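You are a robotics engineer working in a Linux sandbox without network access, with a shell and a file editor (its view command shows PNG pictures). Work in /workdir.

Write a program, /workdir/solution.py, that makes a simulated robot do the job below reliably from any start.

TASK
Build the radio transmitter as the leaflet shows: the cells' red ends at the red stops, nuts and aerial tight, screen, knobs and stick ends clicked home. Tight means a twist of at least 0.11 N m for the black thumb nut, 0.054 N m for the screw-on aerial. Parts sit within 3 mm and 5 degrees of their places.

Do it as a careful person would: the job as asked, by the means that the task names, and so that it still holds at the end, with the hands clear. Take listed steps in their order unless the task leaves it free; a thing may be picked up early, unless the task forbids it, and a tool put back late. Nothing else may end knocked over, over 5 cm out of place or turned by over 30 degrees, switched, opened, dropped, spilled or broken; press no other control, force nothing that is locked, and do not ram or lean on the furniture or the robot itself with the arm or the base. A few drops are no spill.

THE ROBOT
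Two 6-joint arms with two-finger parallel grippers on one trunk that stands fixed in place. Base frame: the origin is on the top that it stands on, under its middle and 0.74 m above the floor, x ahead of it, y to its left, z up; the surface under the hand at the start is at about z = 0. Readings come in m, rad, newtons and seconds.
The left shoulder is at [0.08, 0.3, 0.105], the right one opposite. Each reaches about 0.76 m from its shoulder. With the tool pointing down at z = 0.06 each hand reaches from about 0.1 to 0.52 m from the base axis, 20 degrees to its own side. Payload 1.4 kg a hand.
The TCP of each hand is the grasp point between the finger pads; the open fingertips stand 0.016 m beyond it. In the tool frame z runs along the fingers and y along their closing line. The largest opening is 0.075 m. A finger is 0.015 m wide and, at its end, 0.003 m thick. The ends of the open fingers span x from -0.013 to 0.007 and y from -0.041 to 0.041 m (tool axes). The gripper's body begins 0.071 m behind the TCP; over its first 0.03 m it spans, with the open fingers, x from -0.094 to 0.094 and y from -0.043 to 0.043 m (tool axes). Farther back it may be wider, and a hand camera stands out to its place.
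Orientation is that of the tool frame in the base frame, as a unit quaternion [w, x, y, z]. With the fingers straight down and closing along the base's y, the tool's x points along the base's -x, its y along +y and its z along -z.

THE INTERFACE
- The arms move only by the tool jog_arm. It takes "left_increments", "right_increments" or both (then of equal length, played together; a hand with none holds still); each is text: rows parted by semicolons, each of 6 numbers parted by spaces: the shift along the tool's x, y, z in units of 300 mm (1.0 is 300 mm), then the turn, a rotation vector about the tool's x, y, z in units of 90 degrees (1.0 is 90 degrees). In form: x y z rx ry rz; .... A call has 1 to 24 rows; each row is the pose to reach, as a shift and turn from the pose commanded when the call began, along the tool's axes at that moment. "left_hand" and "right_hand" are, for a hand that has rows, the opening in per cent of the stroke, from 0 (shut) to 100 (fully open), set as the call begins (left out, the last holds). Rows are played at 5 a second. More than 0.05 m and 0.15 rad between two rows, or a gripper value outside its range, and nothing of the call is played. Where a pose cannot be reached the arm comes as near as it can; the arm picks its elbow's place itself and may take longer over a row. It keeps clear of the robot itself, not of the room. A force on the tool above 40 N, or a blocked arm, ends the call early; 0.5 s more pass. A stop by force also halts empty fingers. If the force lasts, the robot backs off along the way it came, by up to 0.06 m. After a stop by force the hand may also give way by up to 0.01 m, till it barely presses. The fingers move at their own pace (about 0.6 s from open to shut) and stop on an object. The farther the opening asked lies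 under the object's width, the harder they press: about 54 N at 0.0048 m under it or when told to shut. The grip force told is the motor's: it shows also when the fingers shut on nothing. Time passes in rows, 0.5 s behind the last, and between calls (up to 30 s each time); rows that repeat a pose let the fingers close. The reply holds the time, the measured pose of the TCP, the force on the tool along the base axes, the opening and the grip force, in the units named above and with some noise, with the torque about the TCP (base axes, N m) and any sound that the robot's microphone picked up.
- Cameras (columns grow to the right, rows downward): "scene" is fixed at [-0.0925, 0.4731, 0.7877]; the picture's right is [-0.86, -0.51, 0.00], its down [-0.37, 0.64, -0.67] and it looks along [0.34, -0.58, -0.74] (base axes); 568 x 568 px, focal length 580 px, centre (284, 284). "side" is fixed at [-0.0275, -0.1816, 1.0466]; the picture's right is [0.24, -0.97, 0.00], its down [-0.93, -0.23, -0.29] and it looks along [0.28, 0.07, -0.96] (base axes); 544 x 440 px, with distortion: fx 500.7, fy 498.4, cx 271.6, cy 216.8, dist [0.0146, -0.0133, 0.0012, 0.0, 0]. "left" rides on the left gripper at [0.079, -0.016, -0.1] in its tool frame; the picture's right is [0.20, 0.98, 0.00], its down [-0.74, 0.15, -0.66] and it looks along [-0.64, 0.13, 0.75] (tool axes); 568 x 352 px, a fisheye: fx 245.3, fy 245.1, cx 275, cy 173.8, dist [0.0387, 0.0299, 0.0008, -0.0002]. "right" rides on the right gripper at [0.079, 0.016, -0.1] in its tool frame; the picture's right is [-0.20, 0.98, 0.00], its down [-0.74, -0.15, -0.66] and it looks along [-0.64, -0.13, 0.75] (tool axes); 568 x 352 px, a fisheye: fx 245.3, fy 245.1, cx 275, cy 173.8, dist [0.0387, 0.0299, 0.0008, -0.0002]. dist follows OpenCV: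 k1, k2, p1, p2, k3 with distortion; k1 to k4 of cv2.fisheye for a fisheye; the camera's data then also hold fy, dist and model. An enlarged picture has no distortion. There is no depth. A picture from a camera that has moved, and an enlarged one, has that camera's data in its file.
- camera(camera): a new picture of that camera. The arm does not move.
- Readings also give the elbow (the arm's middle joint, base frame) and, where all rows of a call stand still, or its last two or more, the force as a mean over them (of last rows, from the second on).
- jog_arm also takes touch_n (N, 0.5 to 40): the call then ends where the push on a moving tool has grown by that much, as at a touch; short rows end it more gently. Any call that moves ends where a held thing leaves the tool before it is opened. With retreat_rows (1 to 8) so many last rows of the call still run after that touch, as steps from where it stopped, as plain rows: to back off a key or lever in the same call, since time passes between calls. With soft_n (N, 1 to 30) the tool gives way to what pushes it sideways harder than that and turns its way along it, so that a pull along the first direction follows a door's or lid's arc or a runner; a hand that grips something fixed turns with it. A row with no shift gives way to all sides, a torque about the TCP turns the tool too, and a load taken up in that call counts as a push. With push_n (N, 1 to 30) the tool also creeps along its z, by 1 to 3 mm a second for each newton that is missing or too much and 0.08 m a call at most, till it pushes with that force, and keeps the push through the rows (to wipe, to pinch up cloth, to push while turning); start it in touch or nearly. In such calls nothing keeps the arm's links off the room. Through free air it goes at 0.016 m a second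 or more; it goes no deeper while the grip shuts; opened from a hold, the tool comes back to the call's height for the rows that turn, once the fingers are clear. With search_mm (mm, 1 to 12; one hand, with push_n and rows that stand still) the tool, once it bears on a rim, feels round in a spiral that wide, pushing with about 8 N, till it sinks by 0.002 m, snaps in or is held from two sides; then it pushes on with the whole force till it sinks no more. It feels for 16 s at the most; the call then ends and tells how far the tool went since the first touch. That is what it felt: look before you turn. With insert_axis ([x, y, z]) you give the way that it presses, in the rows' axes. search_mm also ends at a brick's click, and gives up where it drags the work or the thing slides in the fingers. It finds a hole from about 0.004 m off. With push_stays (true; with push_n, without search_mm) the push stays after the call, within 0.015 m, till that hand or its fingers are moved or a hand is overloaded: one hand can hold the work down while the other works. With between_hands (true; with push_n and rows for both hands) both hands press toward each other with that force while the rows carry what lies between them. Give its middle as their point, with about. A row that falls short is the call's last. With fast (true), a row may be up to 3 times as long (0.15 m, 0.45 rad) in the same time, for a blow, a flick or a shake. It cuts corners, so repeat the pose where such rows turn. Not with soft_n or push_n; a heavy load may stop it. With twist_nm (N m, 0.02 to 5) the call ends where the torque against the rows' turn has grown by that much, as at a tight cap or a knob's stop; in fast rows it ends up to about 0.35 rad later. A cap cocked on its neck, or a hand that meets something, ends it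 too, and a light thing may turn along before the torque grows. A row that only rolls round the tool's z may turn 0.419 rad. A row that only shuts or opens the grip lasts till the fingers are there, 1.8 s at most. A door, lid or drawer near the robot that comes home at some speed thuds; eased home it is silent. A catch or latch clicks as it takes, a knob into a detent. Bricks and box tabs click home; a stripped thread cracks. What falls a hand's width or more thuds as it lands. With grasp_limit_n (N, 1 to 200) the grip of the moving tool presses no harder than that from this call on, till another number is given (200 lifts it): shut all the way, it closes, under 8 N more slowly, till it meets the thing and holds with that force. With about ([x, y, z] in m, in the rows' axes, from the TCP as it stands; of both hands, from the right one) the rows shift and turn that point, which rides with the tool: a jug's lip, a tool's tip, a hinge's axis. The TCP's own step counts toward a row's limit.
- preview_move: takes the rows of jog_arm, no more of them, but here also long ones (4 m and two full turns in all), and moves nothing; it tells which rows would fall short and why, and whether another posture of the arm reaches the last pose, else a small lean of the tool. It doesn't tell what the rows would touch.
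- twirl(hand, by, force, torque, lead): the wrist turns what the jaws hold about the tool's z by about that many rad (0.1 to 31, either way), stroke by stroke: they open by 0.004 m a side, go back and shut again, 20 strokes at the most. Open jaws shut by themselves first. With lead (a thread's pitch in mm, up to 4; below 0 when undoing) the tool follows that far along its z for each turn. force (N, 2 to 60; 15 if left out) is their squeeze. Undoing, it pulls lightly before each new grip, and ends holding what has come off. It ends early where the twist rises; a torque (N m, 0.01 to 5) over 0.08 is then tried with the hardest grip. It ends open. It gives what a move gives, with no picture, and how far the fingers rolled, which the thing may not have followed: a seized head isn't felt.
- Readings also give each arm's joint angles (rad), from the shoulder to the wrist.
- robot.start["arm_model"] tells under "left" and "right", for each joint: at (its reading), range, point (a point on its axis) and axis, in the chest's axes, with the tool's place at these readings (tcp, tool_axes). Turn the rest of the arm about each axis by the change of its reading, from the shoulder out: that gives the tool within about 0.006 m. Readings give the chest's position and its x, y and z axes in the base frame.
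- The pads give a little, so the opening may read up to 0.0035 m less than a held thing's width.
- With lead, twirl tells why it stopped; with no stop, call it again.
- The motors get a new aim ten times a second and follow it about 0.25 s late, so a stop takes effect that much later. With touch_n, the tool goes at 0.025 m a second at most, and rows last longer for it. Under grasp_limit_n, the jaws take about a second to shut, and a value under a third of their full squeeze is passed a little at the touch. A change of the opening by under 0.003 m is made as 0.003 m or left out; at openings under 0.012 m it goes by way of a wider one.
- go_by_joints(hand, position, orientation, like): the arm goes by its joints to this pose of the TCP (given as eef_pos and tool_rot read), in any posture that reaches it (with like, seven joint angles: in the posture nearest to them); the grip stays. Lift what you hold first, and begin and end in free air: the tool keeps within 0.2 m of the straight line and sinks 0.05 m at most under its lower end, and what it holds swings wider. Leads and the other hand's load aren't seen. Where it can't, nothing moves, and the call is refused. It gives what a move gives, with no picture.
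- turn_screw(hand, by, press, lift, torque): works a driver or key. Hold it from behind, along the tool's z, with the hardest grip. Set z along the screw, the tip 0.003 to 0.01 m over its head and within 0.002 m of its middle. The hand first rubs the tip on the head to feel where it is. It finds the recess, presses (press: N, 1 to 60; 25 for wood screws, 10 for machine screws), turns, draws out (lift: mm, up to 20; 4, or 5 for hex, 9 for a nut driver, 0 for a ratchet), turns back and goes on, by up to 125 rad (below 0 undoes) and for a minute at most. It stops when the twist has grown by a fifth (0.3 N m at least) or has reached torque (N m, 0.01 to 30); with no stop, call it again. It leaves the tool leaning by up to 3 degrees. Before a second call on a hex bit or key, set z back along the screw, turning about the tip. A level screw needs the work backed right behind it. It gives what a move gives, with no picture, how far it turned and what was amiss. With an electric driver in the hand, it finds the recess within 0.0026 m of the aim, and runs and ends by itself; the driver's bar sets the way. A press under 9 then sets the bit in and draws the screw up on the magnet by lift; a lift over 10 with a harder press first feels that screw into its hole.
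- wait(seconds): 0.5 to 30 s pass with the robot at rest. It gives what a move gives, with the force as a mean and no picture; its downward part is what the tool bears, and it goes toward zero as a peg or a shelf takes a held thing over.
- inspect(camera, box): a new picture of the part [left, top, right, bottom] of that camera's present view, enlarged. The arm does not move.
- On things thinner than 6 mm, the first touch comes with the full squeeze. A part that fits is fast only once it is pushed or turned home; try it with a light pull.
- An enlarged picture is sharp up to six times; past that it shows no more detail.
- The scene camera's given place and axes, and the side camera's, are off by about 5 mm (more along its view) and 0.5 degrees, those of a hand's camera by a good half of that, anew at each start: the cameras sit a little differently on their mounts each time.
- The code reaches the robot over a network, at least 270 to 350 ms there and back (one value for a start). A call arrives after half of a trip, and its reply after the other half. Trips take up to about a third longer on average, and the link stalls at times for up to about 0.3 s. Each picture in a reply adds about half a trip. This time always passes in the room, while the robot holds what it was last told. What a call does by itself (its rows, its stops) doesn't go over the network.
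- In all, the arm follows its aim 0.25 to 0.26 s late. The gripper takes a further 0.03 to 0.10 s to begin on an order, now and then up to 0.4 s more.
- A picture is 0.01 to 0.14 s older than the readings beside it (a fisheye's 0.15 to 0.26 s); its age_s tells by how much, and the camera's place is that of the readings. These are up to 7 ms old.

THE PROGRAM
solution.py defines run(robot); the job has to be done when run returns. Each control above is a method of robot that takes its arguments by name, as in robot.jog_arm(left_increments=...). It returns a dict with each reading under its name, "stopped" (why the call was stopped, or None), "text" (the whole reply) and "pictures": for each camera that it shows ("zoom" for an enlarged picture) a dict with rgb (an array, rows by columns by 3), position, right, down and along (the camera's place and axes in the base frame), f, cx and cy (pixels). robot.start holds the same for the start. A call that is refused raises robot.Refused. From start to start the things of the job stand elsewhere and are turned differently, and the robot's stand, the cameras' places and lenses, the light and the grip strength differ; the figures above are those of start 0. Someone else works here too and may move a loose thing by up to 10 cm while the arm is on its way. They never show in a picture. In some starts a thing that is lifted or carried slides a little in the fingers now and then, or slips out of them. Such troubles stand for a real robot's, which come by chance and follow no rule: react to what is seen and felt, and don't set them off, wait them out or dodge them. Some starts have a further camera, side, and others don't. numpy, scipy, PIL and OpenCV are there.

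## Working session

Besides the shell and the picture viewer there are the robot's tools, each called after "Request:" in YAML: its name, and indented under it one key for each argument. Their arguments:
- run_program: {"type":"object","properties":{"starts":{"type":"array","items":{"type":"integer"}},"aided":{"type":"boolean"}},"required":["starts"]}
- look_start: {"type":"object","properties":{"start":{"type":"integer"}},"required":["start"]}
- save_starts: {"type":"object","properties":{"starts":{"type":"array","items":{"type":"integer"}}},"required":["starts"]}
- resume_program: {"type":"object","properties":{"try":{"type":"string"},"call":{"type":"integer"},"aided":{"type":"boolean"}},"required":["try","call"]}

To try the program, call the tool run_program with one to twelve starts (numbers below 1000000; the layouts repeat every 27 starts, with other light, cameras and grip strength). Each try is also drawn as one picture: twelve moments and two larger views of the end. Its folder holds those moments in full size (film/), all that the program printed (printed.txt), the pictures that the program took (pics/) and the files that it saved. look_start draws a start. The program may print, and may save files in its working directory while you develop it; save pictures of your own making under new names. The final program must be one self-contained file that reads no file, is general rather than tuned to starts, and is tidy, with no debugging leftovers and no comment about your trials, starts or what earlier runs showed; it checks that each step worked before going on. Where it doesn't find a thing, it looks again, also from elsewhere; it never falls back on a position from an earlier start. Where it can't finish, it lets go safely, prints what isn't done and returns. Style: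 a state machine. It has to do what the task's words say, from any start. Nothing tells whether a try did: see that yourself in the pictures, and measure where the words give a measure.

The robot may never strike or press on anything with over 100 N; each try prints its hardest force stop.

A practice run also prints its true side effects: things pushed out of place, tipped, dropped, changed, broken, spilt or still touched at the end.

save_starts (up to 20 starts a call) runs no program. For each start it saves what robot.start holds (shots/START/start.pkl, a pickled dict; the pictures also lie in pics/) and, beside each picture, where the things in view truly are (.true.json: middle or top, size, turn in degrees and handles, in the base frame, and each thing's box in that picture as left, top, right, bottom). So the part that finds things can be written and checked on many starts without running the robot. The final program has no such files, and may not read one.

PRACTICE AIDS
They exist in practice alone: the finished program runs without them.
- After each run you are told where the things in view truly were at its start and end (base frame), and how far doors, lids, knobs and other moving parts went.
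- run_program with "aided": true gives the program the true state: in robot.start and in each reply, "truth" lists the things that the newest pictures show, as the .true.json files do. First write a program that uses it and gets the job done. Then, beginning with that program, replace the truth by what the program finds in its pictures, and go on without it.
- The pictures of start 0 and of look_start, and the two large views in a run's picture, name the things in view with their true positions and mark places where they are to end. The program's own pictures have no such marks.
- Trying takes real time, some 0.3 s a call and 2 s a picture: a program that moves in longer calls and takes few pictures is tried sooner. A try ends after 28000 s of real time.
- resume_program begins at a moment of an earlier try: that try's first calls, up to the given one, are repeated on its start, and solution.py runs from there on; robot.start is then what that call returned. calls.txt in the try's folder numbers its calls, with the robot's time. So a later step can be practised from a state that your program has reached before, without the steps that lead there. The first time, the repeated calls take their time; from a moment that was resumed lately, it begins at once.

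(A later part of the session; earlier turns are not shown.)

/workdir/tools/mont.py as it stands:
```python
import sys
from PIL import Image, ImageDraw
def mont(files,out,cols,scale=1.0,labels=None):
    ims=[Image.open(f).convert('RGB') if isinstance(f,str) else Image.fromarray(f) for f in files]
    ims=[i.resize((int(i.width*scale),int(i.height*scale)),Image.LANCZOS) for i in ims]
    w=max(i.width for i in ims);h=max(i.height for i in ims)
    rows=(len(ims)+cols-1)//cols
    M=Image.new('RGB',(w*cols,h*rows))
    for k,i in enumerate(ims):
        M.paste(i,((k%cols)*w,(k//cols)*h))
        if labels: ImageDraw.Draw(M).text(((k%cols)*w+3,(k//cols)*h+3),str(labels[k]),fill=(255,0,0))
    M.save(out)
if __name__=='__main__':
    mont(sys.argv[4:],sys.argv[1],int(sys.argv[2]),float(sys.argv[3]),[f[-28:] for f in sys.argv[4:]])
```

```bash
cd /workdir; cat src/a_head.py src/b_shapes.py
```

```text
"""Builds the radio transmitter of the leaflet with two arms and their hand cameras."""
import itertools
import math

import cv2
import numpy as np
from scipy.spatial.transform import Rotation

cv2.setNumThreads(1)
MM = 0.001
DEG = np.pi / 180
UP = np.array([0.0, 0.0, 1.0])


# ---------------------------------------------------------------- rigid motions

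def rot(vector):
    return cv2.Rodrigues(np.asarray(vector, float))[0]


def rot_x(angle):
    c, s = np.cos(angle), np.sin(angle)
    return np.array([[1, 0, 0], [0, c, -s], [0, s, c]])


def rot_y(angle):
    c, s = np.cos(angle), np.sin(angle)
    return np.array([[c, 0, s], [0, 1, 0], [-s, 0, c]])


def rot_z(angle):
    c, s = np.cos(angle), np.sin(angle)
    return np.array([[c, -s, 0], [s, c, 0], [0, 0, 1]])


def rotvec(matrix):
    return Rotation.from_matrix(matrix).as_rotvec()


def frame(turn=None, place=(0, 0, 0)):
    pose = np.eye(4)
    pose[:3, 3] = place
    if turn is not None:
        pose[:3, :3] = turn
    return pose


def inverse(pose):
    return frame(pose[:3, :3].T, -pose[:3, :3].T @ pose[:3, 3])


def carry(pose, points):
    return np.asarray(points) @ pose[:3, :3].T + pose[:3, 3]


def shifted(pose, shift):
    return frame(pose[:3, :3], pose[:3, 3] + shift)


def nudged(pose, step):
    """The pose shifted by step[:3] and turned by step[3:] about its own origin, in the outer axes."""
    return frame(rot(step[3:]) @ pose[:3, :3], pose[:3, 3] + step[:3])


def gap(pose, other):
    """The step that takes other to pose."""
    return np.r_[pose[:3, 3] - other[:3, 3], rotvec(pose[:3, :3] @ other[:3, :3].T)]


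def both_axes(pose):
    """The matrix that takes a step from the pose's own axes to the outer ones."""
    return np.kron(np.eye(2), pose[:3, :3])


def norm(vectors):
    return np.linalg.norm(vectors, axis=-1)


def unit(vectors):
    return vectors / np.maximum(norm(vectors), 1e-12)[..., None]


def wrap(angle):
    return (angle + np.pi) % (2 * np.pi) - np.pi


def heading(vector):
    return math.atan2(vector[1], vector[0])


# ---------------------------------------------------------------- shapes (drawn in mm, kept in m)

def oblong(x, y, z, length, width, radius=0.0):
    corners = []
    for quarter, (sx, sy) in enumerate(((1, 1), (-1, 1), (-1, -1), (1, -1))):
        for angle in (quarter + np.linspace(0, 1, 5 if radius else 1)) * np.pi / 2:
            corners.append([x + sx * (length / 2 - radius) + radius * np.cos(angle),
                            y + sy * (width / 2 - radius) + radius * np.sin(angle), z])
    return np.array(corners) * MM


def circle(x, y, z, diameter, corners=20):
    angles = np.arange(corners) * 2 * np.pi / corners
    radius = diameter / 2 * (1 + (np.pi / corners) ** 2 / 3)
    return np.c_[x + radius * np.cos(angles), y + radius * np.sin(angles), np.full(corners, z)] * MM


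class Solid:
    """A convex body lofted through outlines that have equally many corners, the lowest first."""

    def __init__(self, rings, colour, lines=True):
        self.rings, self.colour, self.lines = np.array(rings), colour, lines
        low, high = self.rings[:-1], self.rings[1:]
        self.sides = unit(np.cross(np.roll(high, -1, 1) - low, high - np.roll(low, -1, 1)))
        first, last = self.rings[0], self.rings[-1]
        self.ends = unit(np.array([-np.cross(first - first.mean(0), np.roll(first, -1, 0) - first.mean(0)).sum(0),
                                   np.cross(last - last.mean(0), np.roll(last, -1, 0) - last.mean(0)).sum(0)]))
        self.corners = self.rings.reshape(-1, 3)
        self.normals = np.vstack([self.sides.reshape(-1, 3), self.ends])
        self.offsets = (self.corners @ self.normals.T).max(0)
        self.middle = (self.corners.min(0) + self.corners.max(0)) / 2
        self.radius = norm(self.corners - self.middle).max()

    def moved(self, pose):
        return Solid(carry(pose, self.rings), self.colour, self.lines)

    def edges(self):
        """Rows of start, end and the two neighbouring normals; these are zero where the edge is sharp."""
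        count = self.rings.shape[1]
        faces = np.concatenate([np.tile(self.ends[0], (1, count, 1)), self.sides, np.tile(self.ends[1], (1, count, 1))])
        around = np.concatenate([self.rings, np.roll(self.rings, -1, 1), faces[:-1], faces[1:]], 2)
        upward = np.concatenate([self.rings[:-1], self.rings[1:], np.roll(self.sides, 1, 1), self.sides], 2)
        rows = np.vstack([around.reshape(-1, 12), upward.reshape(-1, 12)])
        rows[(rows[:, 6:9] * rows[:, 9:]).sum(1) < 0.8, 6:] = 0
        return rows

    def faces(self):
        low, high = self.rings[:-1], self.rings[1:]
        quads = np.stack([low, np.roll(low, -1, 1), np.roll(high, -1, 1), high], 2).reshape(-1, 4, 3)
        return list(quads) + [self.rings[0], self.rings[-1]]


class Mark:
    """An outline on a face, filled with a colour or not."""

    def __init__(self, outline, colour=None, lines=True):
        self.outline, self.colour, self.lines = outline, colour, lines

    def moved(self, pose):
        return Mark(carry(pose, self.outline), self.colour, self.lines)

    def edges(self):
        return np.c_[self.outline, np.roll(self.outline, -1, 0), np.zeros((len(self.outline), 6))]


def block(x, y, foot, top, length, width, colour, radius=0.0, lines=True):
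    return Solid([oblong(x, y, z, length, width, radius) for z in (foot, top)], colour, lines)


def rod(x, y, colour, *steps, lines=True):
    """A round body through the given pairs of height and diameter."""
    return Solid([circle(x, y, z, diameter) for z, diameter in steps], colour, lines)


def fence(x, y, foot, top, length, width, wall, colour):
    """Four walls round a pocket, given by their outer size."""
    walls = [block(x + side * (length - wall) / 2, y, foot, top, wall, width, colour, lines=False) for side in (-1, 1)]
    walls += [block(x, y + side * (width - wall) / 2, foot, top, length, wall, colour, lines=False) for side in (-1, 1)]
    return walls + [Mark(oblong(x, y, top, length - inset, width - inset)) for inset in (0, 2 * wall)]


def hidden(solids, points, eye):
    """Tells for each point whether a solid lies between it and the eye."""
    blocked = np.zeros(len(points), bool)
    rays = points - eye
    directions = unit(rays)
    for solid in solids:
        towards = solid.middle - eye
        near = np.flatnonzero((towards @ towards - (directions @ towards) ** 2 < solid.radius ** 2) & ~blocked)
        if len(near):
            rate = rays[near] @ solid.normals.T
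            rate[np.abs(rate) < 1e-12] = 1e-12
            crossing = (solid.offsets - 0.12 * MM - solid.normals @ eye) / rate
            enters = np.where(rate < 0, crossing, 0).max(1)
            leaves = np.where(rate > 0, crossing, 1).min(1)
            blocked[near] = enters < np.minimum(leaves, 1)
    return blocked


def depth_in(solids, points):
    """How deep the deepest of the points lies in a solid; below zero it is the clearance."""
    deepest = -0.05
    for solid in solids:
        near = points[norm(points - solid.middle) < solid.radius - deepest]
        if len(near):
            deepest = max(deepest, (solid.offsets - near @ solid.normals.T).min(1).max())
    return deepest


class Shape:
    """Solids and marks, with points strewn along their edges."""

    def __init__(self, pieces, pitch=1.0):
        self.pieces = pieces
        self.solids = [piece for piece in pieces if isinstance(piece, Solid)]
        self.corners = np.vstack([solid.corners for solid in self.solids])
        self.low, self.high = self.corners.min(0), self.corners.max(0)
        self.middle = (self.low + self.high) / 2
        self.box = np.array(list(itertools.product(*zip(self.low, self.high))))
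        self.edges = np.vstack([piece.edges() for piece in pieces if piece.lines])
        counts = np.maximum(np.rint(norm(self.edges[:, 3:6] - self.edges[:, :3]) / (pitch * MM)), 1).astype(int)
        self.owner = np.repeat(np.arange(len(counts)), counts)
        self.share = np.concatenate([(np.arange(count) + 0.5) / count for count in counts])
        rows = self.edges[self.owner]
        self.points = rows[:, :3] + (rows[:, 3:6] - rows[:, :3]) * self.share[:, None]
        self.tangents = unit(rows[:, 3:6] - rows[:, :3])
        self.flanks = rows[:, 6:].reshape(-1, 2, 3)

    def visible(self, eye):
        """The numbers of the edge points that show from the eye."""
        facing = (self.flanks * (eye - self.points)[:, None]).sum(2)
        shown = np.flatnonzero(facing[:, 0] * facing[:, 1] <= 0)
        return shown[~hidden(self.solids, self.points[shown], eye)]
```

```bash
cd /workdir; cat src/d_vision.py src/e_arm.py
```

```text
# ---------------------------------------------------------------- pictures and edge fitting

class Picture:
    """A picture with its lens; pose is the camera's place in the base frame."""

    def __init__(self, data):
        self.rgb = np.asarray(data["rgb"])
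        axes = Rotation.from_matrix(np.array([data["right"], data["down"], data["along"]]).T).as_matrix()
        self.pose = frame(axes, data["position"])
        self.focal = np.array([data["f"], data.get("fy") or data["f"]], float)
        self.centre = np.array([data["cx"], data["cy"]], float) - 0.5
        self.size = np.array(self.rgb.shape[1::-1])
        self.model = data.get("model")
        self.dist = data.get("dist")
        self.tones = cv2.GaussianBlur(np.log(self.rgb.astype(np.float32) + 25), (0, 0), 1.0)

    def bend(self, angle):
        """The distance from the centre, in focal lengths, of a ray at that angle from the axis."""
        if self.model == "fisheye":
            return angle * (1 + sum(k * angle ** (2 * i + 2) for i, k in enumerate(self.dist)))
        slope = np.tan(np.minimum(angle, 1.5))
        if self.dist is None:
            return slope
        square = np.minimum(slope, 1.2) ** 2
        return slope * (1 + self.dist[0] * square + self.dist[1] * square ** 2)

    def project(self, points):
        seen = (points - self.pose[:3, 3]) @ self.pose[:3, :3]
        across = np.maximum(norm(seen[..., :2]), 1e-9)
        spread = self.bend(np.minimum(np.arctan2(across, seen[..., 2]), 1.6)) / across
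        return seen[..., :2] * spread[..., None] * self.focal + self.centre

    def rays(self, pixels):
        flat = (np.asarray(pixels, float) - self.centre) / self.focal
        spread = np.maximum(norm(flat), 1e-9)
        angles = np.linspace(0, 1.45, 1500)
        angle = np.interp(spread, self.bend(angles), angles)
        seen = np.concatenate([flat * (np.sin(angle) / spread)[..., None], np.cos(angle)[..., None]], -1)
        return seen @ self.pose[:3, :3].T

    def on_level(self, pixels, height):
        rays = self.rays(pixels)
        return self.pose[:3, 3] + rays * ((height - self.pose[2, 3]) / np.minimum(rays[..., 2:], -0.05))

    def holds(self, pixels, margin=2):
        return np.all((pixels >= margin) & (pixels <= self.size - 1 - margin), -1)

    @staticmethod
    def sample(image, pixels):
        grid = pixels.reshape(-1, pixels.shape[-2], 2).astype(np.float32)
        found = cv2.remap(image, grid, None, cv2.INTER_LINEAR, borderMode=cv2.BORDER_REPLICATE)
        return found.reshape(pixels.shape[:-1] + image.shape[2:])


class Outline:
    """The edge points of a shape that should show in a picture, given what stands in front of it."""

    def __init__(self, picture, shape, pose, screens=(), most=700):
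        self.picture = picture
        eye = picture.pose[:3, 3]
        shown = shape.visible(carry(inverse(pose), eye))
        shown = shown[picture.holds(picture.project(carry(pose, shape.points[shown])), 4)]
        for solids, place in screens:
            local = inverse(place)
            shown = shown[~hidden(solids, carry(local @ pose, shape.points[shown]), carry(local, eye))]
        sight = unit(carry(inverse(pose), eye) - shape.points[shown])
        shown = shown[np.abs((sight * shape.tangents[shown]).sum(1)) < 0.96]
        if len(shown) > most:
            shown = shown[np.linspace(0, len(shown) - 1, most).astype(int)]
        self.numbers, self.points, self.tangents = shown, shape.points[shown], shape.tangents[shown]

    def drawn(self, pose):
        """The pixels of the points and the normals of their edges."""
        pixels = self.picture.project(carry(pose, self.points))
        along = unit(self.picture.project(carry(pose, self.points + self.tangents * 0.2 * MM)) - pixels)
        return pixels, along[:, ::-1] * [1, -1]

    def rates(self, pose, normals):
        """How far each point moves across its edge, in pixels, for a step of the pose."""
        places = carry(pose, self.points)
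        pixels = self.picture.project(places)
        slopes = np.stack([((self.picture.project(places + axis * 1e-5) - pixels) * normals).sum(1) / 1e-5
                           for axis in np.eye(3)], 1)
        return np.c_[slopes, np.cross(places - pose[:3, 3], slopes)]

    def steps(self, pixels, normals, reach):
        """The places and strengths of the steps of tone that lie across each edge point."""
        across = np.arange(-reach - 2, reach + 3)
        along = normals[:, ::-1] * [1, -1]
        grid = (pixels[:, None, None] + np.array([-1.5, 0, 1.5])[:, None, None] * along[:, None, None]
                + across[:, None] * normals[:, None, None])
        profile = self.picture.sample(self.picture.tones, grid).mean(1)
        slope = np.sqrt(((profile[:, 2:] - profile[:, :-2]) ** 2).mean(2)) / 2
        before, here, after = slope[:, :-2], slope[:, 1:-1], slope[:, 2:]
        peak = (here >= before) & (here > after) & (here > 0.008)
        places = across[2:-2] + 0.5 * (before - after) / np.minimum(before - 2 * here + after, -1e-9)
        return np.where(peak, places, 1e3), np.where(peak, here, 0)


class Fit:
    """A pose fitted to the edges in one picture, with the share of edge points met and what they tell."""

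    def __init__(self, picture, shape, pose, spread, screens=(), reaches=(8, 4, 2)):
        self.picture, self.pose, self.score, self.count = picture, pose, 0.0, 0
        self.weight = np.zeros((6, 6))
        prior = np.diag(np.asarray(spread, float) ** -2) if np.ndim(spread) == 1 else np.linalg.inv(spread)
        for reach in reaches:
            outline = Outline(picture, shape, self.pose, screens)
            self.count = len(outline.points)
            if self.count < 12:
                self.score = 0.0
                return
            pixels, normals = outline.drawn(self.pose)
            rates = outline.rates(self.pose, normals)
            places, strengths = outline.steps(pixels, normals, reach + 1)
            worth = np.sqrt(np.minimum(strengths / 0.05, 1))
            behind, step = gap(self.pose, pose), np.zeros(6)
            for width in np.geomspace(reach * 0.6, max(reach * 0.25, 0.7), 6):
                misses = places - (rates @ step)[:, None]
                pull = worth * np.exp(-0.5 * (misses / width) ** 2)
                weights = pull.sum(1)
                aims = (pull * places).sum(1) / np.maximum(weights, 1e-9)
                weights = np.minimum(weights, 1) / (width ** 2 * max(6.0, self.count / 25))
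                self.weight = rates.T @ (rates * weights[:, None])
                step = np.linalg.solve(self.weight + prior, rates.T @ (weights * aims) - prior @ behind)
            self.pose = nudged(self.pose, step)
        misses = places - (rates @ step)[:, None]
        self.met = (worth * np.exp(-0.5 * (misses / 1.2) ** 2)).max(1)
        self.score, self.outline = float(self.met.mean()), outline


def slide(picture, shape, pose, reach, screens=()):
    """The pose shifted across the view, by up to reach pixels, to where its edges meet most contrast."""
    outline = Outline(picture, shape, pose, screens, most=300)
    if len(outline.points) < 12:
        return pose, 0.0
    pixels, normals = outline.drawn(pose)
    if not hasattr(picture, "contrast"):
        across, down = (cv2.Sobel(picture.tones, cv2.CV_32F, *order, scale=1 / 8) for order in ((1, 0), (0, 1)))
        picture.contrast = []
        for angle in np.arange(8) * np.pi / 8:
            along, aside = (np.sqrt(((across * np.cos(a) + down * np.sin(a)) ** 2).mean(2, dtype=np.float32))
                            for a in (angle, angle + np.pi / 2))
            strength = np.clip((along - aside - 0.004) / 0.03, 0, 1).astype(np.float32)
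            picture.contrast.append(cv2.GaussianBlur(cv2.dilate(strength, np.ones((3, 3))), (0, 0), 1.0))
    total = np.zeros((2 * reach + 1, 2 * reach + 1), np.float32)
    bins = np.rint(np.arctan2(normals[:, 1], normals[:, 0]) / np.pi * 8).astype(int) % 8
    for (u, v), number in zip(np.rint(pixels).astype(int), bins):
        left, top = max(u - reach, 0), max(v - reach, 0)
        patch = picture.contrast[number][top:v + reach + 1, left:u + reach + 1]
        total[top - v + reach:, left - u + reach:][:patch.shape[0], :patch.shape[1]] += patch
    row, column = np.unravel_index(total.argmax(), total.shape)
    eye, middle = picture.pose[:3, 3], carry(pose, outline.points.mean(0))
    moved = eye + picture.rays(picture.project(middle) + [column - reach, row - reach]) * norm(middle - eye)
    return shifted(pose, moved - middle), float(total.max()) / len(pixels)



# ---------------------------------------------------------------- the arms and how far their readings are off

SHOULDER, UPPER_ARM, FOREARM, WRIST, TOOL = 0.02, 0.264, (-0.06, 0, 0.245), 0.074, (0.044, 0, 0.1664)
LINKS = ((2, (0, 0, 0)), (1, (SHOULDER, 0, 0)), (1, (0, 0, UPPER_ARM)), (1, FOREARM), (0, (0, 0, WRIST)), (2, (0, 0, 0)))
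LIMITS = np.array([[-2.58, 2.58], [-1.536, 2.059], [0.035, 3.054], [-1.536, 1.536], [-1.536, 1.536], [-2.059, 2.059]])
MASSES = ((1, 1.47, (0, 0, 0.13)), (2, 1.0, (-0.05, 0, 0.12)), (3, 0.47, (0, 0, 0.05)), (4, 0.4, (0, 0, 0.02)),
          (5, 0.7, (0.01, 0, 0.07)))
DOWN = np.diag([-1.0, 1.0, -1.0])
FINGERTIP = 16 * MM
PLAY = 0.1 * DEG


def chain(joints):
    """The frames of the six links and of the tool, seen from the arm's foot, for rows of joint angles."""
    joints = np.atleast_2d(joints)
    frames = np.tile(np.eye(4), (7, len(joints), 1, 1))
    for number, (axis, offset) in enumerate(LINKS):
        first, second, step = (axis + 1) % 3, (axis + 2) % 3, frames[number]
        step[:, first, first] = step[:, second, second] = np.cos(joints[:, number])
        step[:, second, first] = np.sin(joints[:, number])
        step[:, first, second] = -step[:, second, first]
        step[:, :3, 3] = offset
        if number:
            frames[number] = frames[number - 1] @ step
    frames[6] = frames[5] @ frame(None, TOOL)
    return frames


def joint_axes(frames):
    return np.array([frames[number, :, :3, axis] for number, (axis, _) in enumerate(LINKS)])


def weight_torques(frames):
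    torques = np.zeros(frames.shape[1:2] + (6,))
    axes = joint_axes(frames)
    for link, mass, centre in MASSES:
        lever = frames[link, :, :3, :3] @ centre + frames[link, :, :3, 3] - frames[:link + 1, :, :3, 3]
        moment = lever[..., 0] * axes[:link + 1, :, 1] - lever[..., 1] * axes[:link + 1, :, 0]
        torques[:, :link + 1] += 9.81 * mass * moment.T
    return torques


def joints_for(pose):
    """The joint angles for a tool pose seen from the arm's foot; the arm is stretched if it is too far."""
    wrist = pose[:3, 3] - pose[:3, :3] @ TOOL
    swing = heading(wrist)
    turn = rot_z(-swing) @ pose[:3, :3]
    pitch = math.atan2(turn[0, 2], turn[2, 2]) % (2 * np.pi)
    out = math.hypot(wrist[0], wrist[1]) - SHOULDER - WRIST * math.sin(pitch)
    up = wrist[2] - WRIST * math.cos(pitch)
    forearm = math.hypot(FOREARM[0], FOREARM[2])
    cosine = (out ** 2 + up ** 2 - UPPER_ARM ** 2 - forearm ** 2) / (2 * UPPER_ARM * forearm)
    bend = math.acos(min(max(cosine, -1), 1))
    shoulder = math.atan2(out, up) - math.atan2(forearm * math.sin(bend), UPPER_ARM + forearm * math.cos(bend))
    elbow = bend + math.atan2(-FOREARM[0], FOREARM[2])
    return np.array([swing, shoulder, elbow, pitch - shoulder - elbow, -math.asin(min(max(turn[1, 2], -1), 1)),
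                     math.atan2(turn[1, 0], turn[1, 1])])


def joint_room(joints):
    """How far, in rad, the arm is from a joint's stop or from being stretched."""
    return min((joints - LIMITS[:, 0]).min(), (LIMITS[:, 1] - joints).min(), (joints[2] - 0.45) / 2)


class Arm:
    """Turns the motors' readings into true poses and back.

    The errors are the joints' offsets, their sag under weight, the shift and tilt of the arm's foot,
    and the shift and turn of the camera about the fingertips.
    """

    USUAL = np.r_[np.zeros(6), np.array([0, 0.06, -0.08, 0.55, 0.85, 0.1]) * DEG, 0, 0, -3 * MM, 0, -0.9 * DEG, np.zeros(6)]
    SPREAD = np.r_[np.array([0.6, 0.8, 1.5, 2.5, 2.0, 2.0, 0.01, 0.06, 0.15, 0.3, 0.4, 0.15]) * DEG,
                   np.array([10, 3, 2]) * MM, [0.4 * DEG] * 2, [0.25 * MM] * 3, [0.3 * DEG] * 3]

    def __init__(self, foot, mount):
        self.foot, self.mount, self.errors = np.array(foot), mount, self.USUAL.copy()

    def stand(self):
        return frame(rot([*self.errors[15:17], 0]), self.foot + self.errors[12:15])

    def camera(self):
        """The camera's pose in the tool frame."""
        tips = frame(None, [0, 0, FINGERTIP])
        return nudged(tips, self.errors[17:]) @ inverse(tips) @ self.mount

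    def give(self, joints, play=0.0):
        """How far the links stand from where the motors are."""
        give = self.errors[:6] + self.errors[6:12] * weight_torques(chain(joints))
        give[:, 0] += play
        return give

    def links(self, joints, play=0.0):
        return self.stand() @ chain(joints + self.give(joints, play))

    def joints(self, pose, play=0.0):
        """The motors' angles that bring the tool to a true pose."""
        links = joints_for(inverse(self.stand()) @ pose)
        return links - self.give(links - self.errors[:6], play)[0]

    def rough_joints(self, pose):
        return joints_for(inverse(self.stand()) @ pose) - self.errors[:6]

    def rates(self, joints, frames, points):
        """How points that the camera carries along shift and turn with each error."""
        count, tool = len(points), frames[6]
        tips = tool[:, :3, 3] + FINGERTIP * tool[:, :3, 2]
        outer, own = np.tile(np.eye(3)[:, None], (1, count, 1)), tool[:, :3, :3].transpose(2, 0, 1)

        def turning(axes, pivots):
            return np.concatenate([np.cross(axes, points - pivots), axes], 2)

        def shifting(axes):
            return np.concatenate([axes, 0 * axes], 2)

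        by_joints = turning(joint_axes(frames), frames[:6, :, :3, 3])
        return np.concatenate([by_joints, by_joints * weight_torques(chain(joints)).T[..., None], shifting(outer),
                               turning(outer[:2], self.foot), shifting(own), turning(own, tips)]).transpose(1, 2, 0)


class Calibration:
    """Finds the arms' errors from sightings of things that stand upright on the table."""

    def __init__(self, arms):
        self.arms, self.sightings, self.spots = arms, {arm: [] for arm in arms}, []
        self.doubt = np.diag(np.tile(Arm.SPREAD, len(arms)) ** 2)

    def new_spot(self, pose):
        self.spots.append([pose[0, 3], pose[1, 3], heading(pose[:3, 0])])
        return len(self.spots) - 1

    def add(self, arm, joints, play, spot, seen, doubt):
        """Notes a thing's pose and its covariance, both in the camera's frame."""
        self.sightings[arm].append((joints, play, spot, seen, doubt))

    def errors_of(self, arm):
        first = len(Arm.SPREAD) * self.arms.index(arm)
        return np.arange(first, first + len(Arm.SPREAD))

    def doubt_at(self, arm, joints, point):
        """The covariance of a pose at that point, as the arm's camera would report it."""
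        rates = arm.rates(joints, arm.links(joints), point[None])[0]
        return rates @ self.doubt[np.ix_(*[self.errors_of(arm)] * 2)] @ rates.T

    def solve(self, rounds=2):
        shared = len(Arm.SPREAD) * len(self.arms)
        for _ in range(rounds):
            prior = np.r_[np.tile(Arm.SPREAD, len(self.arms)) ** -2, np.ones(3 * len(self.spots))]
            normal, pull = np.diag(prior), np.zeros(len(prior))
            for arm in self.arms:
                own = self.errors_of(arm)
                pull[own] = (Arm.USUAL - arm.errors) * prior[own]
                for spot, rates, weight, miss in self.misses(arm):
                    columns = np.r_[own, shared + 3 * spot + np.arange(3)]
                    rates = np.c_[rates, -np.eye(6)[:, [0, 1, 5]]]
                    weighted = rates.T @ weight / (1 + miss @ weight @ miss / 25)
                    normal[np.ix_(columns, columns)] += weighted @ rates
                    pull[columns] += weighted @ miss
            doubt = np.linalg.inv(normal)
            step, self.doubt = doubt @ pull, doubt[:shared, :shared]
            for arm in self.arms:
                arm.errors = arm.errors + step[self.errors_of(arm)]
            self.spots = list(np.reshape(self.spots, (-1, 3)) + step[shared:].reshape(-1, 3))

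    def misses(self, arm):
        if not self.sightings[arm]:
            return []
        joints, play, spots, seen, doubts = map(np.array, zip(*self.sightings[arm]))
        frames = arm.links(joints, play)
        cameras = frames[6] @ arm.camera()
        poses, standing = cameras @ seen, np.array(self.spots)[spots]
        turns = Rotation.from_rotvec(standing[:, 2:] * UP) * Rotation.from_matrix(poses[:, :3, :3]).inv()
        misses = np.c_[standing * [1, 1, 0] - poses[:, :3, 3], turns.as_rotvec()]
        axes = np.array([both_axes(camera) for camera in cameras])
        weights = np.linalg.inv(axes @ doubts @ axes.transpose(0, 2, 1))
        return zip(spots, arm.rates(joints, frames, poses[:, :3, 3]), weights, misses)
```

```bash
cd /workdir; cat src/dev.py; cat tools/lib.py; cat solution.py; cat tools/fingerfit.py
```

```text
"""development helpers (kinematics, crude motion, cameras)"""
import numpy as np, pickle, cv2, time
from scipy.spatial.transform import Rotation as Rot
np.set_printoptions(precision=4, suppress=True, linewidth=170)
def rot(v): return cv2.Rodrigues(np.asarray(v, float))[0]
def rvec(R): return Rot.from_matrix(R).as_rotvec()
def Rx(a): return rot([a, 0, 0])
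def Ry(a): return rot([0, a, 0])
def Rz(a): return rot([0, 0, a])
def T(R=None, p=(0, 0, 0)):
    M = np.eye(4); M[:3, 3] = p
    if R is not None: M[:3, :3] = R
    return M
def inv(M): return T(M[:3, :3].T, -M[:3, :3].T @ M[:3, 3])
def ap(M, P): return np.asarray(P) @ M[:3, :3].T + M[:3, 3]
DOWN = np.diag([-1., 1, -1])
BASE = {'left': np.array([.06, .3, .105]), 'right': np.array([.06, -.3, .105])}
LIM = np.array([[-2.58, 2.58], [-1.536, 2.059], [.035, 3.054], [-1.536, 1.536], [-1.536, 1.536], [-2.059, 2.059]])
def fk(h, q, all=False):
    F = [T(Rz(q[0]), BASE[h])]
    F.append(F[-1] @ T(Ry(q[1]), (.02, 0, 0)))
    F.append(F[-1] @ T(Ry(q[2]), (0, 0, .264)))
    F.append(F[-1] @ T(Ry(q[3]), (-.06, 0, .245)))
    F.append(F[-1] @ T(Rx(q[4]), (0, 0, .074)))
    F.append(F[-1] @ T(Rz(q[5])))
    F.append(F[-1] @ T(None, (.044, 0, .1664)))
    return F if all else F[-1]
def ik(h, M):
    R = M[:3, :3]; W = M[:3, 3] - R @ [.044, 0, .1664] - BASE[h]
    q0 = np.arctan2(W[1], W[0]); S = Rz(-q0) @ R
    q4 = -np.arcsin(np.clip(S[1, 2], -1, 1)); pitch = np.arctan2(S[0, 2], S[2, 2]) % (2 * np.pi)
    q5 = np.arctan2(S[1, 0], S[1, 1])
    r = np.hypot(W[0], W[1]) - .02 - .074 * np.sin(pitch); z = W[2] - .074 * np.cos(pitch)
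    L2 = np.hypot(.06, .245); c = (r * r + z * z - .264 ** 2 - L2 ** 2) / (2 * .264 * L2)
    if abs(c) > 1: return None
    e = np.arccos(c); q1 = np.arctan2(r, z) - np.arctan2(L2 * np.sin(e), .264 + L2 * c); q2 = e + np.arctan2(.06, .245)
    return np.array([q0, q1, q2, pitch - q1 - q2, q4, q5])
def okq(q, m=.03): return q is not None and np.all(q > LIM[:, 0] + m) and np.all(q < LIM[:, 1] - m)
MOUNT = {'left': T(rot(np.radians([-34.35, -27.96, 74.71])), (.07856, -.0164, -.10085)), 'right': T(rot(np.radians([-29.475, -36.265, 96.816])), (.07876, .0165, -.10014))}
def campose(p): 
    R = np.array([p['right'], p['down'], p['along']]).T; u, _, v = np.linalg.svd(R)
    return T(u @ v, p['position'])
def project(p, P, C=None):
    X = ap(inv(campose(p) if C is None else C), np.atleast_2d(P)); x = X[:, :2] / X[:, 2:]
    if p.get('model') == 'fisheye':
        r = np.maximum(np.hypot(X[:, 0], X[:, 1]), 1e-9); t = np.arctan2(r, X[:, 2]); k = p['dist']
        x = X[:, :2] * (t * (1 + k[0] * t**2 + k[1] * t**4 + k[2] * t**6 + k[3] * t**8) / r)[:, None]
    elif p.get('model') == 'radial':
        r2 = (x ** 2).sum(1)[:, None]; k = p['dist']; x = x * (1 + k[0] * r2 + k[1] * r2 ** 2)
    return x * [p['f'], p.get('fy', p['f'])] + [p['cx'], p['cy']]
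class Bot:
    def __init__(s, robot):
        s.robot = robot; s.r = robot.start; s.log = []
    def pose(s, h):
        q = s.r[h + '_tool_rot']
        return T(Rot.from_quat([q[1], q[2], q[3], q[0]]).as_matrix(), s.r[h + '_eef_pos'])
    def rows(s, h, Ms, **k):
        I = inv(s.pose(h)); out = []
        for M in Ms:
            D = I @ M; out.append(' '.join('%.6f' % v for v in np.r_[D[:3, 3] / .3, rvec(D[:3, :3]) / (np.pi / 2)]))
        s.r = s.robot.jog_arm(**{h + '_increments': ';'.join(out)}, **k); return s.r
    def line(s, h, M, step=.04, **k):
        A = s.pose(h); w = rvec(A[:3, :3].T @ M[:3, :3]); d = M[:3, 3] - A[:3, 3]
        n = int(max(1, np.ceil(np.linalg.norm(d) / step), np.ceil(np.linalg.norm(w) / .14)))
        return s.rows(h, [T(A[:3, :3] @ rot(w * i / n), A[:3, 3] + d * i / n) for i in range(1, n + 1)], **k)
    def joints(s, h, M):
        q = Rot.from_matrix(M[:3, :3]).as_quat()
        s.r = s.robot.go_by_joints(hand=h, position=M[:3, 3].tolist(), orientation=[q[3], q[0], q[1], q[2]]); return s.r
    def zoom(s, cam, uv, half, tag=None):
        r = s.robot.inspect(camera=cam, box=[int(uv[0] - half), int(uv[1] - half), int(uv[0] + half), int(uv[1] + half)])
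        p = r['pictures']['zoom']; p['cam'] = cam; p['tag'] = tag; p['reading'] = {k: v for k, v in s.r.items() if k not in ('pictures', 'text', 'truth')}
        s.log.append(p); return p
    def shot(s, cam, tag=None):
        p = s.robot.camera(camera=cam)['pictures'][cam]; p['cam'] = cam; p['tag'] = tag; p['reading'] = {k: v for k, v in s.r.items() if k not in ('pictures', 'text', 'truth')}
        s.log.append(p); return p
    def save(s): pickle.dump(s.log, open('log.pkl', 'wb'))
def box_for(p, P, C=None, pad=4):
    uv = project(p, P, C); H, W = p['rgb'].shape[:2]
    lo = uv.min(0) - pad; hi = uv.max(0) + pad
    c = (lo + hi) / 2; half = np.maximum((hi - lo) / 2, 40)
    lo = np.clip(c - half, 0, [W - 20, H - 20]); hi = np.clip(c + half, 20, [W, H])
    return [int(lo[0]), int(lo[1]), int(hi[0]), int(hi[1])]
def corners(t):
    s = np.array(t['size']) / 2
    return np.array(t['centre']) + np.array([[i, j, k] for i in (-1, 1) for j in (-1, 1) for k in (-1, 1)]) * s @ Rz(np.radians(t['yaw'])).T
def zoombox(b, cam, box, tag=None):
    p = b.robot.inspect(camera=cam, box=box)['pictures']['zoom']; p['cam'] = cam; p['tag'] = tag; p['box'] = box
    p['reading'] = {k: v for k, v in b.r.items() if k not in ('pictures', 'text', 'truth')}
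    b.log.append(p); return p
HAND = np.array([[x, y, z] for x, ys, z in ((0, .04, .016), (-.094, .045, -.071), (.094, .045, -.071), (.1, .04, -.12), (-.094, .045, -.12), (-.09, .04, -.2)) for y in (-ys, ys)])
def safe(M, ymin, z=.066):
    P = ap(M, HAND)
    return P[:, 2].min() > z and P[:, 1].min() > ymin and np.all(P[:, 0] < .465 + .25 * P[:, 2]) and np.hypot(P[:, 0], P[:, 1]).min() > .08
def route(b, h, M, ymin):
    q0 = ik(h, b.pose(h)); q1 = ik(h, M)
    if not okq(q1, .05): return None
    for via in (None, 'up', 'home'):
        Q = [q0, q1]
        if via == 'up':
            Q = [q0, q0 + [0, -.25, 0, 0, 0, 0], q1 + [0, -.25, 0, 0, 0, 0], q1]
        if via == 'home':
            Q = [q0, np.array([q0[0], -.1, 1.7, 1.3, 0, q0[5]]), np.array([q1[0], -.1, 1.7, 1.3, 0, q1[5]]), q1]
        path = []
        for a, c in zip(Q, Q[1:]):
            k = int(np.ceil(max(np.abs(c - a).sum() / .14, 1)))
            path += [fk(h, a + (c - a) * (i + 1) / k) for i in range(k)]
        if all(safe(m, ymin) or (i < 8 and safe(m, ymin - .02, .05) or (i < 8 and m[0, 3] < b.pose(h)[0, 3] and m[2, 3] > .1)) for i, m in enumerate(path)): return path
def go(b, h, M, ymin, **k):
    path = route(b, h, M, ymin)
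    if path is None: return False
    path += [path[-1]] * 2
    for i in range(0, len(path), 24):
        r = b.rows(h, path[i:i + 24], **k)
        if r['stopped']: print('stopped', r['stopped']); return False
    return True
def campose_down(h, x, y, z, up):
    d = -np.array([0, up, 0.]); a = np.array([0, 0, -1.])
    return T(np.array([np.cross(d, a), d, a]).T, (x, y, z)) @ inv(MOUNT[h])
import pickle,sys,glob,time
sys.path.insert(0,'/workdir/tools')
for f in sorted(glob.glob('/workdir/src/[a-y]_*.py')): exec(compile(open(f).read(),f,'exec'))
from mont import mont
np.set_printoptions(precision=3,suppress=True,linewidth=170)
def overlay(pic,shape,pose,screens=(),im=None,col=(0,255,0),up=1,gain=1.0):
    if im is None:
        im=cv2.resize((255*(pic.rgb/255.)**(1/gain)).astype(np.uint8),None,fx=up,fy=up,interpolation=cv2.INTER_CUBIC)
    o=Outline(pic,shape,pose,screens,5000)
    if len(o.points):
        px,_=o.drawn(pose)
        for u,v in np.rint((px+.5)*up-.5).astype(int): im[max(v,0):v+1+(up>1),max(u,0):u+1+(up>1)]=col
    return im
def tpose(t): return frame(rot_z(t['yaw']*DEG),t['centre'][:2]+[t['foot_top_z'][0]])
def save(name,im): cv2.imwrite(name,np.ascontiguousarray(im[...,::-1]))
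def geomfit(build,P,views,free,iters=6,pitch=1.0,spread=(.01,.01,.01,.1,.1,.1),sig=.7,reach=(6,4,3,3,2,2)):
    """views: list of [picture,pose,screens,(spread,pose0)]; refines P[free] and poses jointly"""
    P=dict(P);P0=dict(P)
    for it in range(iters):
        S=Shape(build(P),pitch);dE=[]
        for k in free:
            Q=dict(P);Q[k]+=.01
            E=np.vstack([p.edges() for p in build(Q) if p.lines])[S.owner]
            dE.append((E[:,:3]+(E[:,3:6]-E[:,:3])*S.share[:,None]-S.points)/.01)
        dE=np.array(dE);n=len(free);H=np.eye(n)/2**2;g=-np.array([P[k]-P0[k] for k in free])/2**2;sc=[]
        R=reach[min(it,len(reach)-1)]
        for v in views:
            sp,p0=(v[3] if len(v)>3 else (spread,v[1]))
            f=Fit(v[0],S,v[1],np.array(sp)*(1 if len(v)<=3 else .3),v[2],(R,R,2));v[1]=f.pose;sc.append(f.score)
            if f.score<.3: continue
            o=Outline(v[0],S,f.pose,v[2],3000);px,nr=o.drawn(f.pose);J=o.rates(f.pose,nr);pl,st=o.steps(px,nr,R+1)
            pull=np.sqrt(np.minimum(st/.05,1))*np.exp(-.5*(pl/(R*.45))**2);w=pull.sum(1);a=(pull*pl).sum(1)/np.maximum(w,1e-9);w=np.minimum(w,1)/10
            G=np.einsum('nk,pnk->np',J[:,:3]@f.pose[:3,:3],dE[:,o.numbers])
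            pr=np.diag(np.array(sp)**-2.);A=J.T@(J*w[:,None])+pr;B=J.T@(G*w[:,None]);bj=J.T@(w*a)-pr@gap(f.pose,p0)
            H+=G.T@(G*w[:,None])-B.T@np.linalg.solve(A,B);g+=G.T@(w*a)-B.T@np.linalg.solve(A,bj)
        d=np.linalg.solve(H,g)
        for k,x in zip(free,d): P[k]+=x*1.3
    sd=np.sqrt(np.diag(np.linalg.inv(H)))
    print(' '.join(f'{k}={P[k]:.2f}({s:.2f})' for k,s in zip(free,sd)),'score',np.mean(sc).round(3),len(sc))
    return P
def logs(run='007',starts=(0,3,8,13)):
    return [(s,i,p) for s in starts for i,p in enumerate(pickle.load(open(f'/workdir/runs/{run}_start{s}/log.pkl','rb')))]
def views(name,**k): return [(s,i,p) for s,i,p in logs(**k) if isinstance(p['tag'],dict) and name in p['tag']['name']]
def bright(im,g=1.4): return (255*(im/255.)**(1/g)).astype(np.uint8)
import sys; sys.path.insert(0, '/workdir/src')
from dev import *
def run(robot):
    b = Bot(robot); tr = robot.start['truth']; P0 = robot.start['pictures']
    rng = np.random.default_rng(int(abs(tr[0]['centre'][1]) * 1000) % 97)
    ymin = min(-.41, min(t['centre'][1] for t in tr) - .03, robot.start['right_eef_pos'][1] - .06)
    for c, p in P0.items(): p['cam'] = c; p['tag'] = 'start'; p['truth'] = tr; b.log.append(p)
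    names = set(); T0 = time.time()
    for h, s in (('right', -1), ('left', 1)):
        for y, up in ((-.55, 1), (-.1, -1), (.2, 1)):
            M = fk(h, [s * y, -.15, 1.45, 1.42, -s * up * .55, s * up * 1.7])
            if not go(b, h, M, ymin): print('no survey', h, y); continue
            p = b.shot(h, 'survey')
            for u in (110, 220, 330): zoombox(b, h, [u - 25, 10, u + 155, 190], 'tile')
        go(b, h, fk(h, [s * .15, -.1, 1.7, 1.3, 0, 0]), ymin)
    b.save()
    if len(tr) and (int(abs(tr[0]['centre'][1]) * 1000) in GRIP):
        for h, o, s in (('left', 'right', 1), ('right', 'left', -1)):
            for roll, pitch in ((0, 0), (1.57, 0), (-1.57, 0), (0, .9)):
                M = T(Rz(-s * .9) @ Ry(-pitch) @ DOWN @ Rz(roll), (.27, s * .09, .14))
                if not go(b, h, M, ymin): print('no pose', h, roll); continue
                az = s * 1.2; a = np.array([np.cos(az), np.sin(az), -.25]); a /= np.linalg.norm(a)
                r = np.cross([0, 0, 1.], a); r /= np.linalg.norm(r)
                V = T(np.array([r, np.cross(a, r), a]).T @ Rx(-.35), np.array([.27, s * .09, .17]) - .3 * a) @ inv(MOUNT[o])
                if not go(b, o, V, ymin): print('no view', o, ik(o, V)); continue
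                for op in (30, 100):
                    b.rows(h, [b.pose(h)] * 4, **{h + '_hand': op})
                    zoombox(b, o, box_for(P0[o], ap(b.pose(h), HAND[:8]), b.pose(o) @ MOUNT[o]), 'gripper')
                zoombox(b, o, box_for(P0[o], ap(b.pose(h), HAND[:2]), b.pose(o) @ MOUNT[o], 8), 'gripper')
            for hh, ss in (('left', 1), ('right', -1)): go(b, hh, fk(hh, [ss * .15, -.1, 1.7, 1.3, 0, 0]), ymin)
    for h, s in (('right', -1), ('left', 1)):
        for t in tr:
            c = np.array(t['centre']); n = 0
            if np.linalg.norm((c - BASE[h])[:2]) > .5 or (c[1] * s < -.08): continue
            for k in range(300):
                az = np.arctan2(*(c - BASE[h])[1::-1])
                R = Rz(az + rng.uniform(-2, 2)) @ DOWN @ Ry(rng.uniform(*((-.6, -.2), (-.15, .15), (.2, .6))[n % 3])) @ Rx(rng.normal(0, .1))
                d = rng.uniform(.14, .19) + max(t['size']) * .4; C = T(R) @ MOUNT[h]
                M = T(R, c - d * (C[:3, 2] - rng.uniform(.15, .45) * C[:3, 1]) - C[:3, 3])
                if not safe(M, ymin) or ap(M, HAND)[:, 1].max() * (-s) > .14 or (ap(M, HAND)[:, 1] * -s).max() > .14 or not okq(ik(h, M), .05): continue
                try:
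                    if not go(b, h, M, ymin): continue
                    r = robot.inspect(camera=h, box=box_for(P0[h], corners(t), b.pose(h) @ MOUNT[h], 16))
                except robot.Refused as e: print(str(e)[:80]); break
                p = r['pictures']['zoom']; p['cam'] = h; p['tag'] = t; p['truth'] = r['truth']; names |= {x['name'] for x in r['truth']}
                p['reading'] = {k: v for k, v in b.r.items() if k not in ('pictures', 'text', 'truth')}; b.log.append(p)
                n += 1
                if n == 3: break
        go(b, h, fk(h, [s * .15, -.1, 1.7, 1.3, 0, 0]), ymin)
    b.save(); print(len(names), [n for n in names if 'aer' in n], len(b.log), time.time() - T0)
GRIP = (77,)
from armfit2 import *
class Line(Mark):
    def edges(self): return Mark.edges(self)[:-1]
def build(P,op=75):
    g=type('g',(),P);L=[block(-90,0,-100,-99,1,1,'dark',lines=False)]
    for s in(-1,1):
        pts=[(g.b1,g.y1,-15),(g.b0,g.y0,g.z0),(g.f0,g.y0,g.z0),(g.f0,g.t0,g.z0),(g.f1,g.t1,g.z1),(g.f2,g.t2,-40)]
        L.append(Line(np.array([[x,s*(op/2+y),z] for x,y,z in pts])*MM))
    return L
P=dict(b0=-4,f0=5.5,t0=2,y0=0,z0=16,b1=-29,y1=0,f1=8,t1=5.5,z1=-10,f2=11,t2=18)
V=[];K=[]
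for s in(1,6,7,10):
    L=pickle.load(open(f'/workdir/runs/006_start{s}/log.pkl','rb'))
    for h,i in(('left',0),('right',6)):
        d=fit(sets[s,h],h,['off','mnt','mntr','grav','base','tilt','dir'])[0]
        pic=Picture(L[i]);pic.pose=nudged(dev.MOUNT[h],np.array([d[k] for k in('mnt0','mnt1','mnt2','mntr0','mntr1','mntr2')])/SC)
        K.append((s,h,pic.pose,L[i+2],L[i+3]))
        S=Shape(build(P),.4);m,sc=slide(pic,S,np.eye(4),25)
        body=()
        V.append([pic,m,body,((.0008,.002,.0008,.005,.005,.012),np.eye(4))])
P=geomfit(build,P,V,[k for k in P if k not in('z0','y0','y1')],iters=14,pitch=.4,reach=(6,6,6,4,4,4,3,3,2,2,2))
S=Shape(build(P),.3)
for v in V: print((gap(v[1],np.eye(4))*SC).round(2))
ims=[overlay(v[0],S,v[1],v[2],gain=1.5,col=(255,0,255)) for v in V[:3]]
for v,k in list(zip(V,K))[:3]:
    p=k[3+(len(ims)%2)];pic=Picture(p);pic.pose=k[2];ims.append(overlay(pic,Shape(build(P,p['reading'][k[1]+'_opening']*1000),.3),v[1],v[2],gain=1.5,col=(255,0,255)))
mont([i[100:380] for i in ims],'/workdir/view/a.png',3)
```

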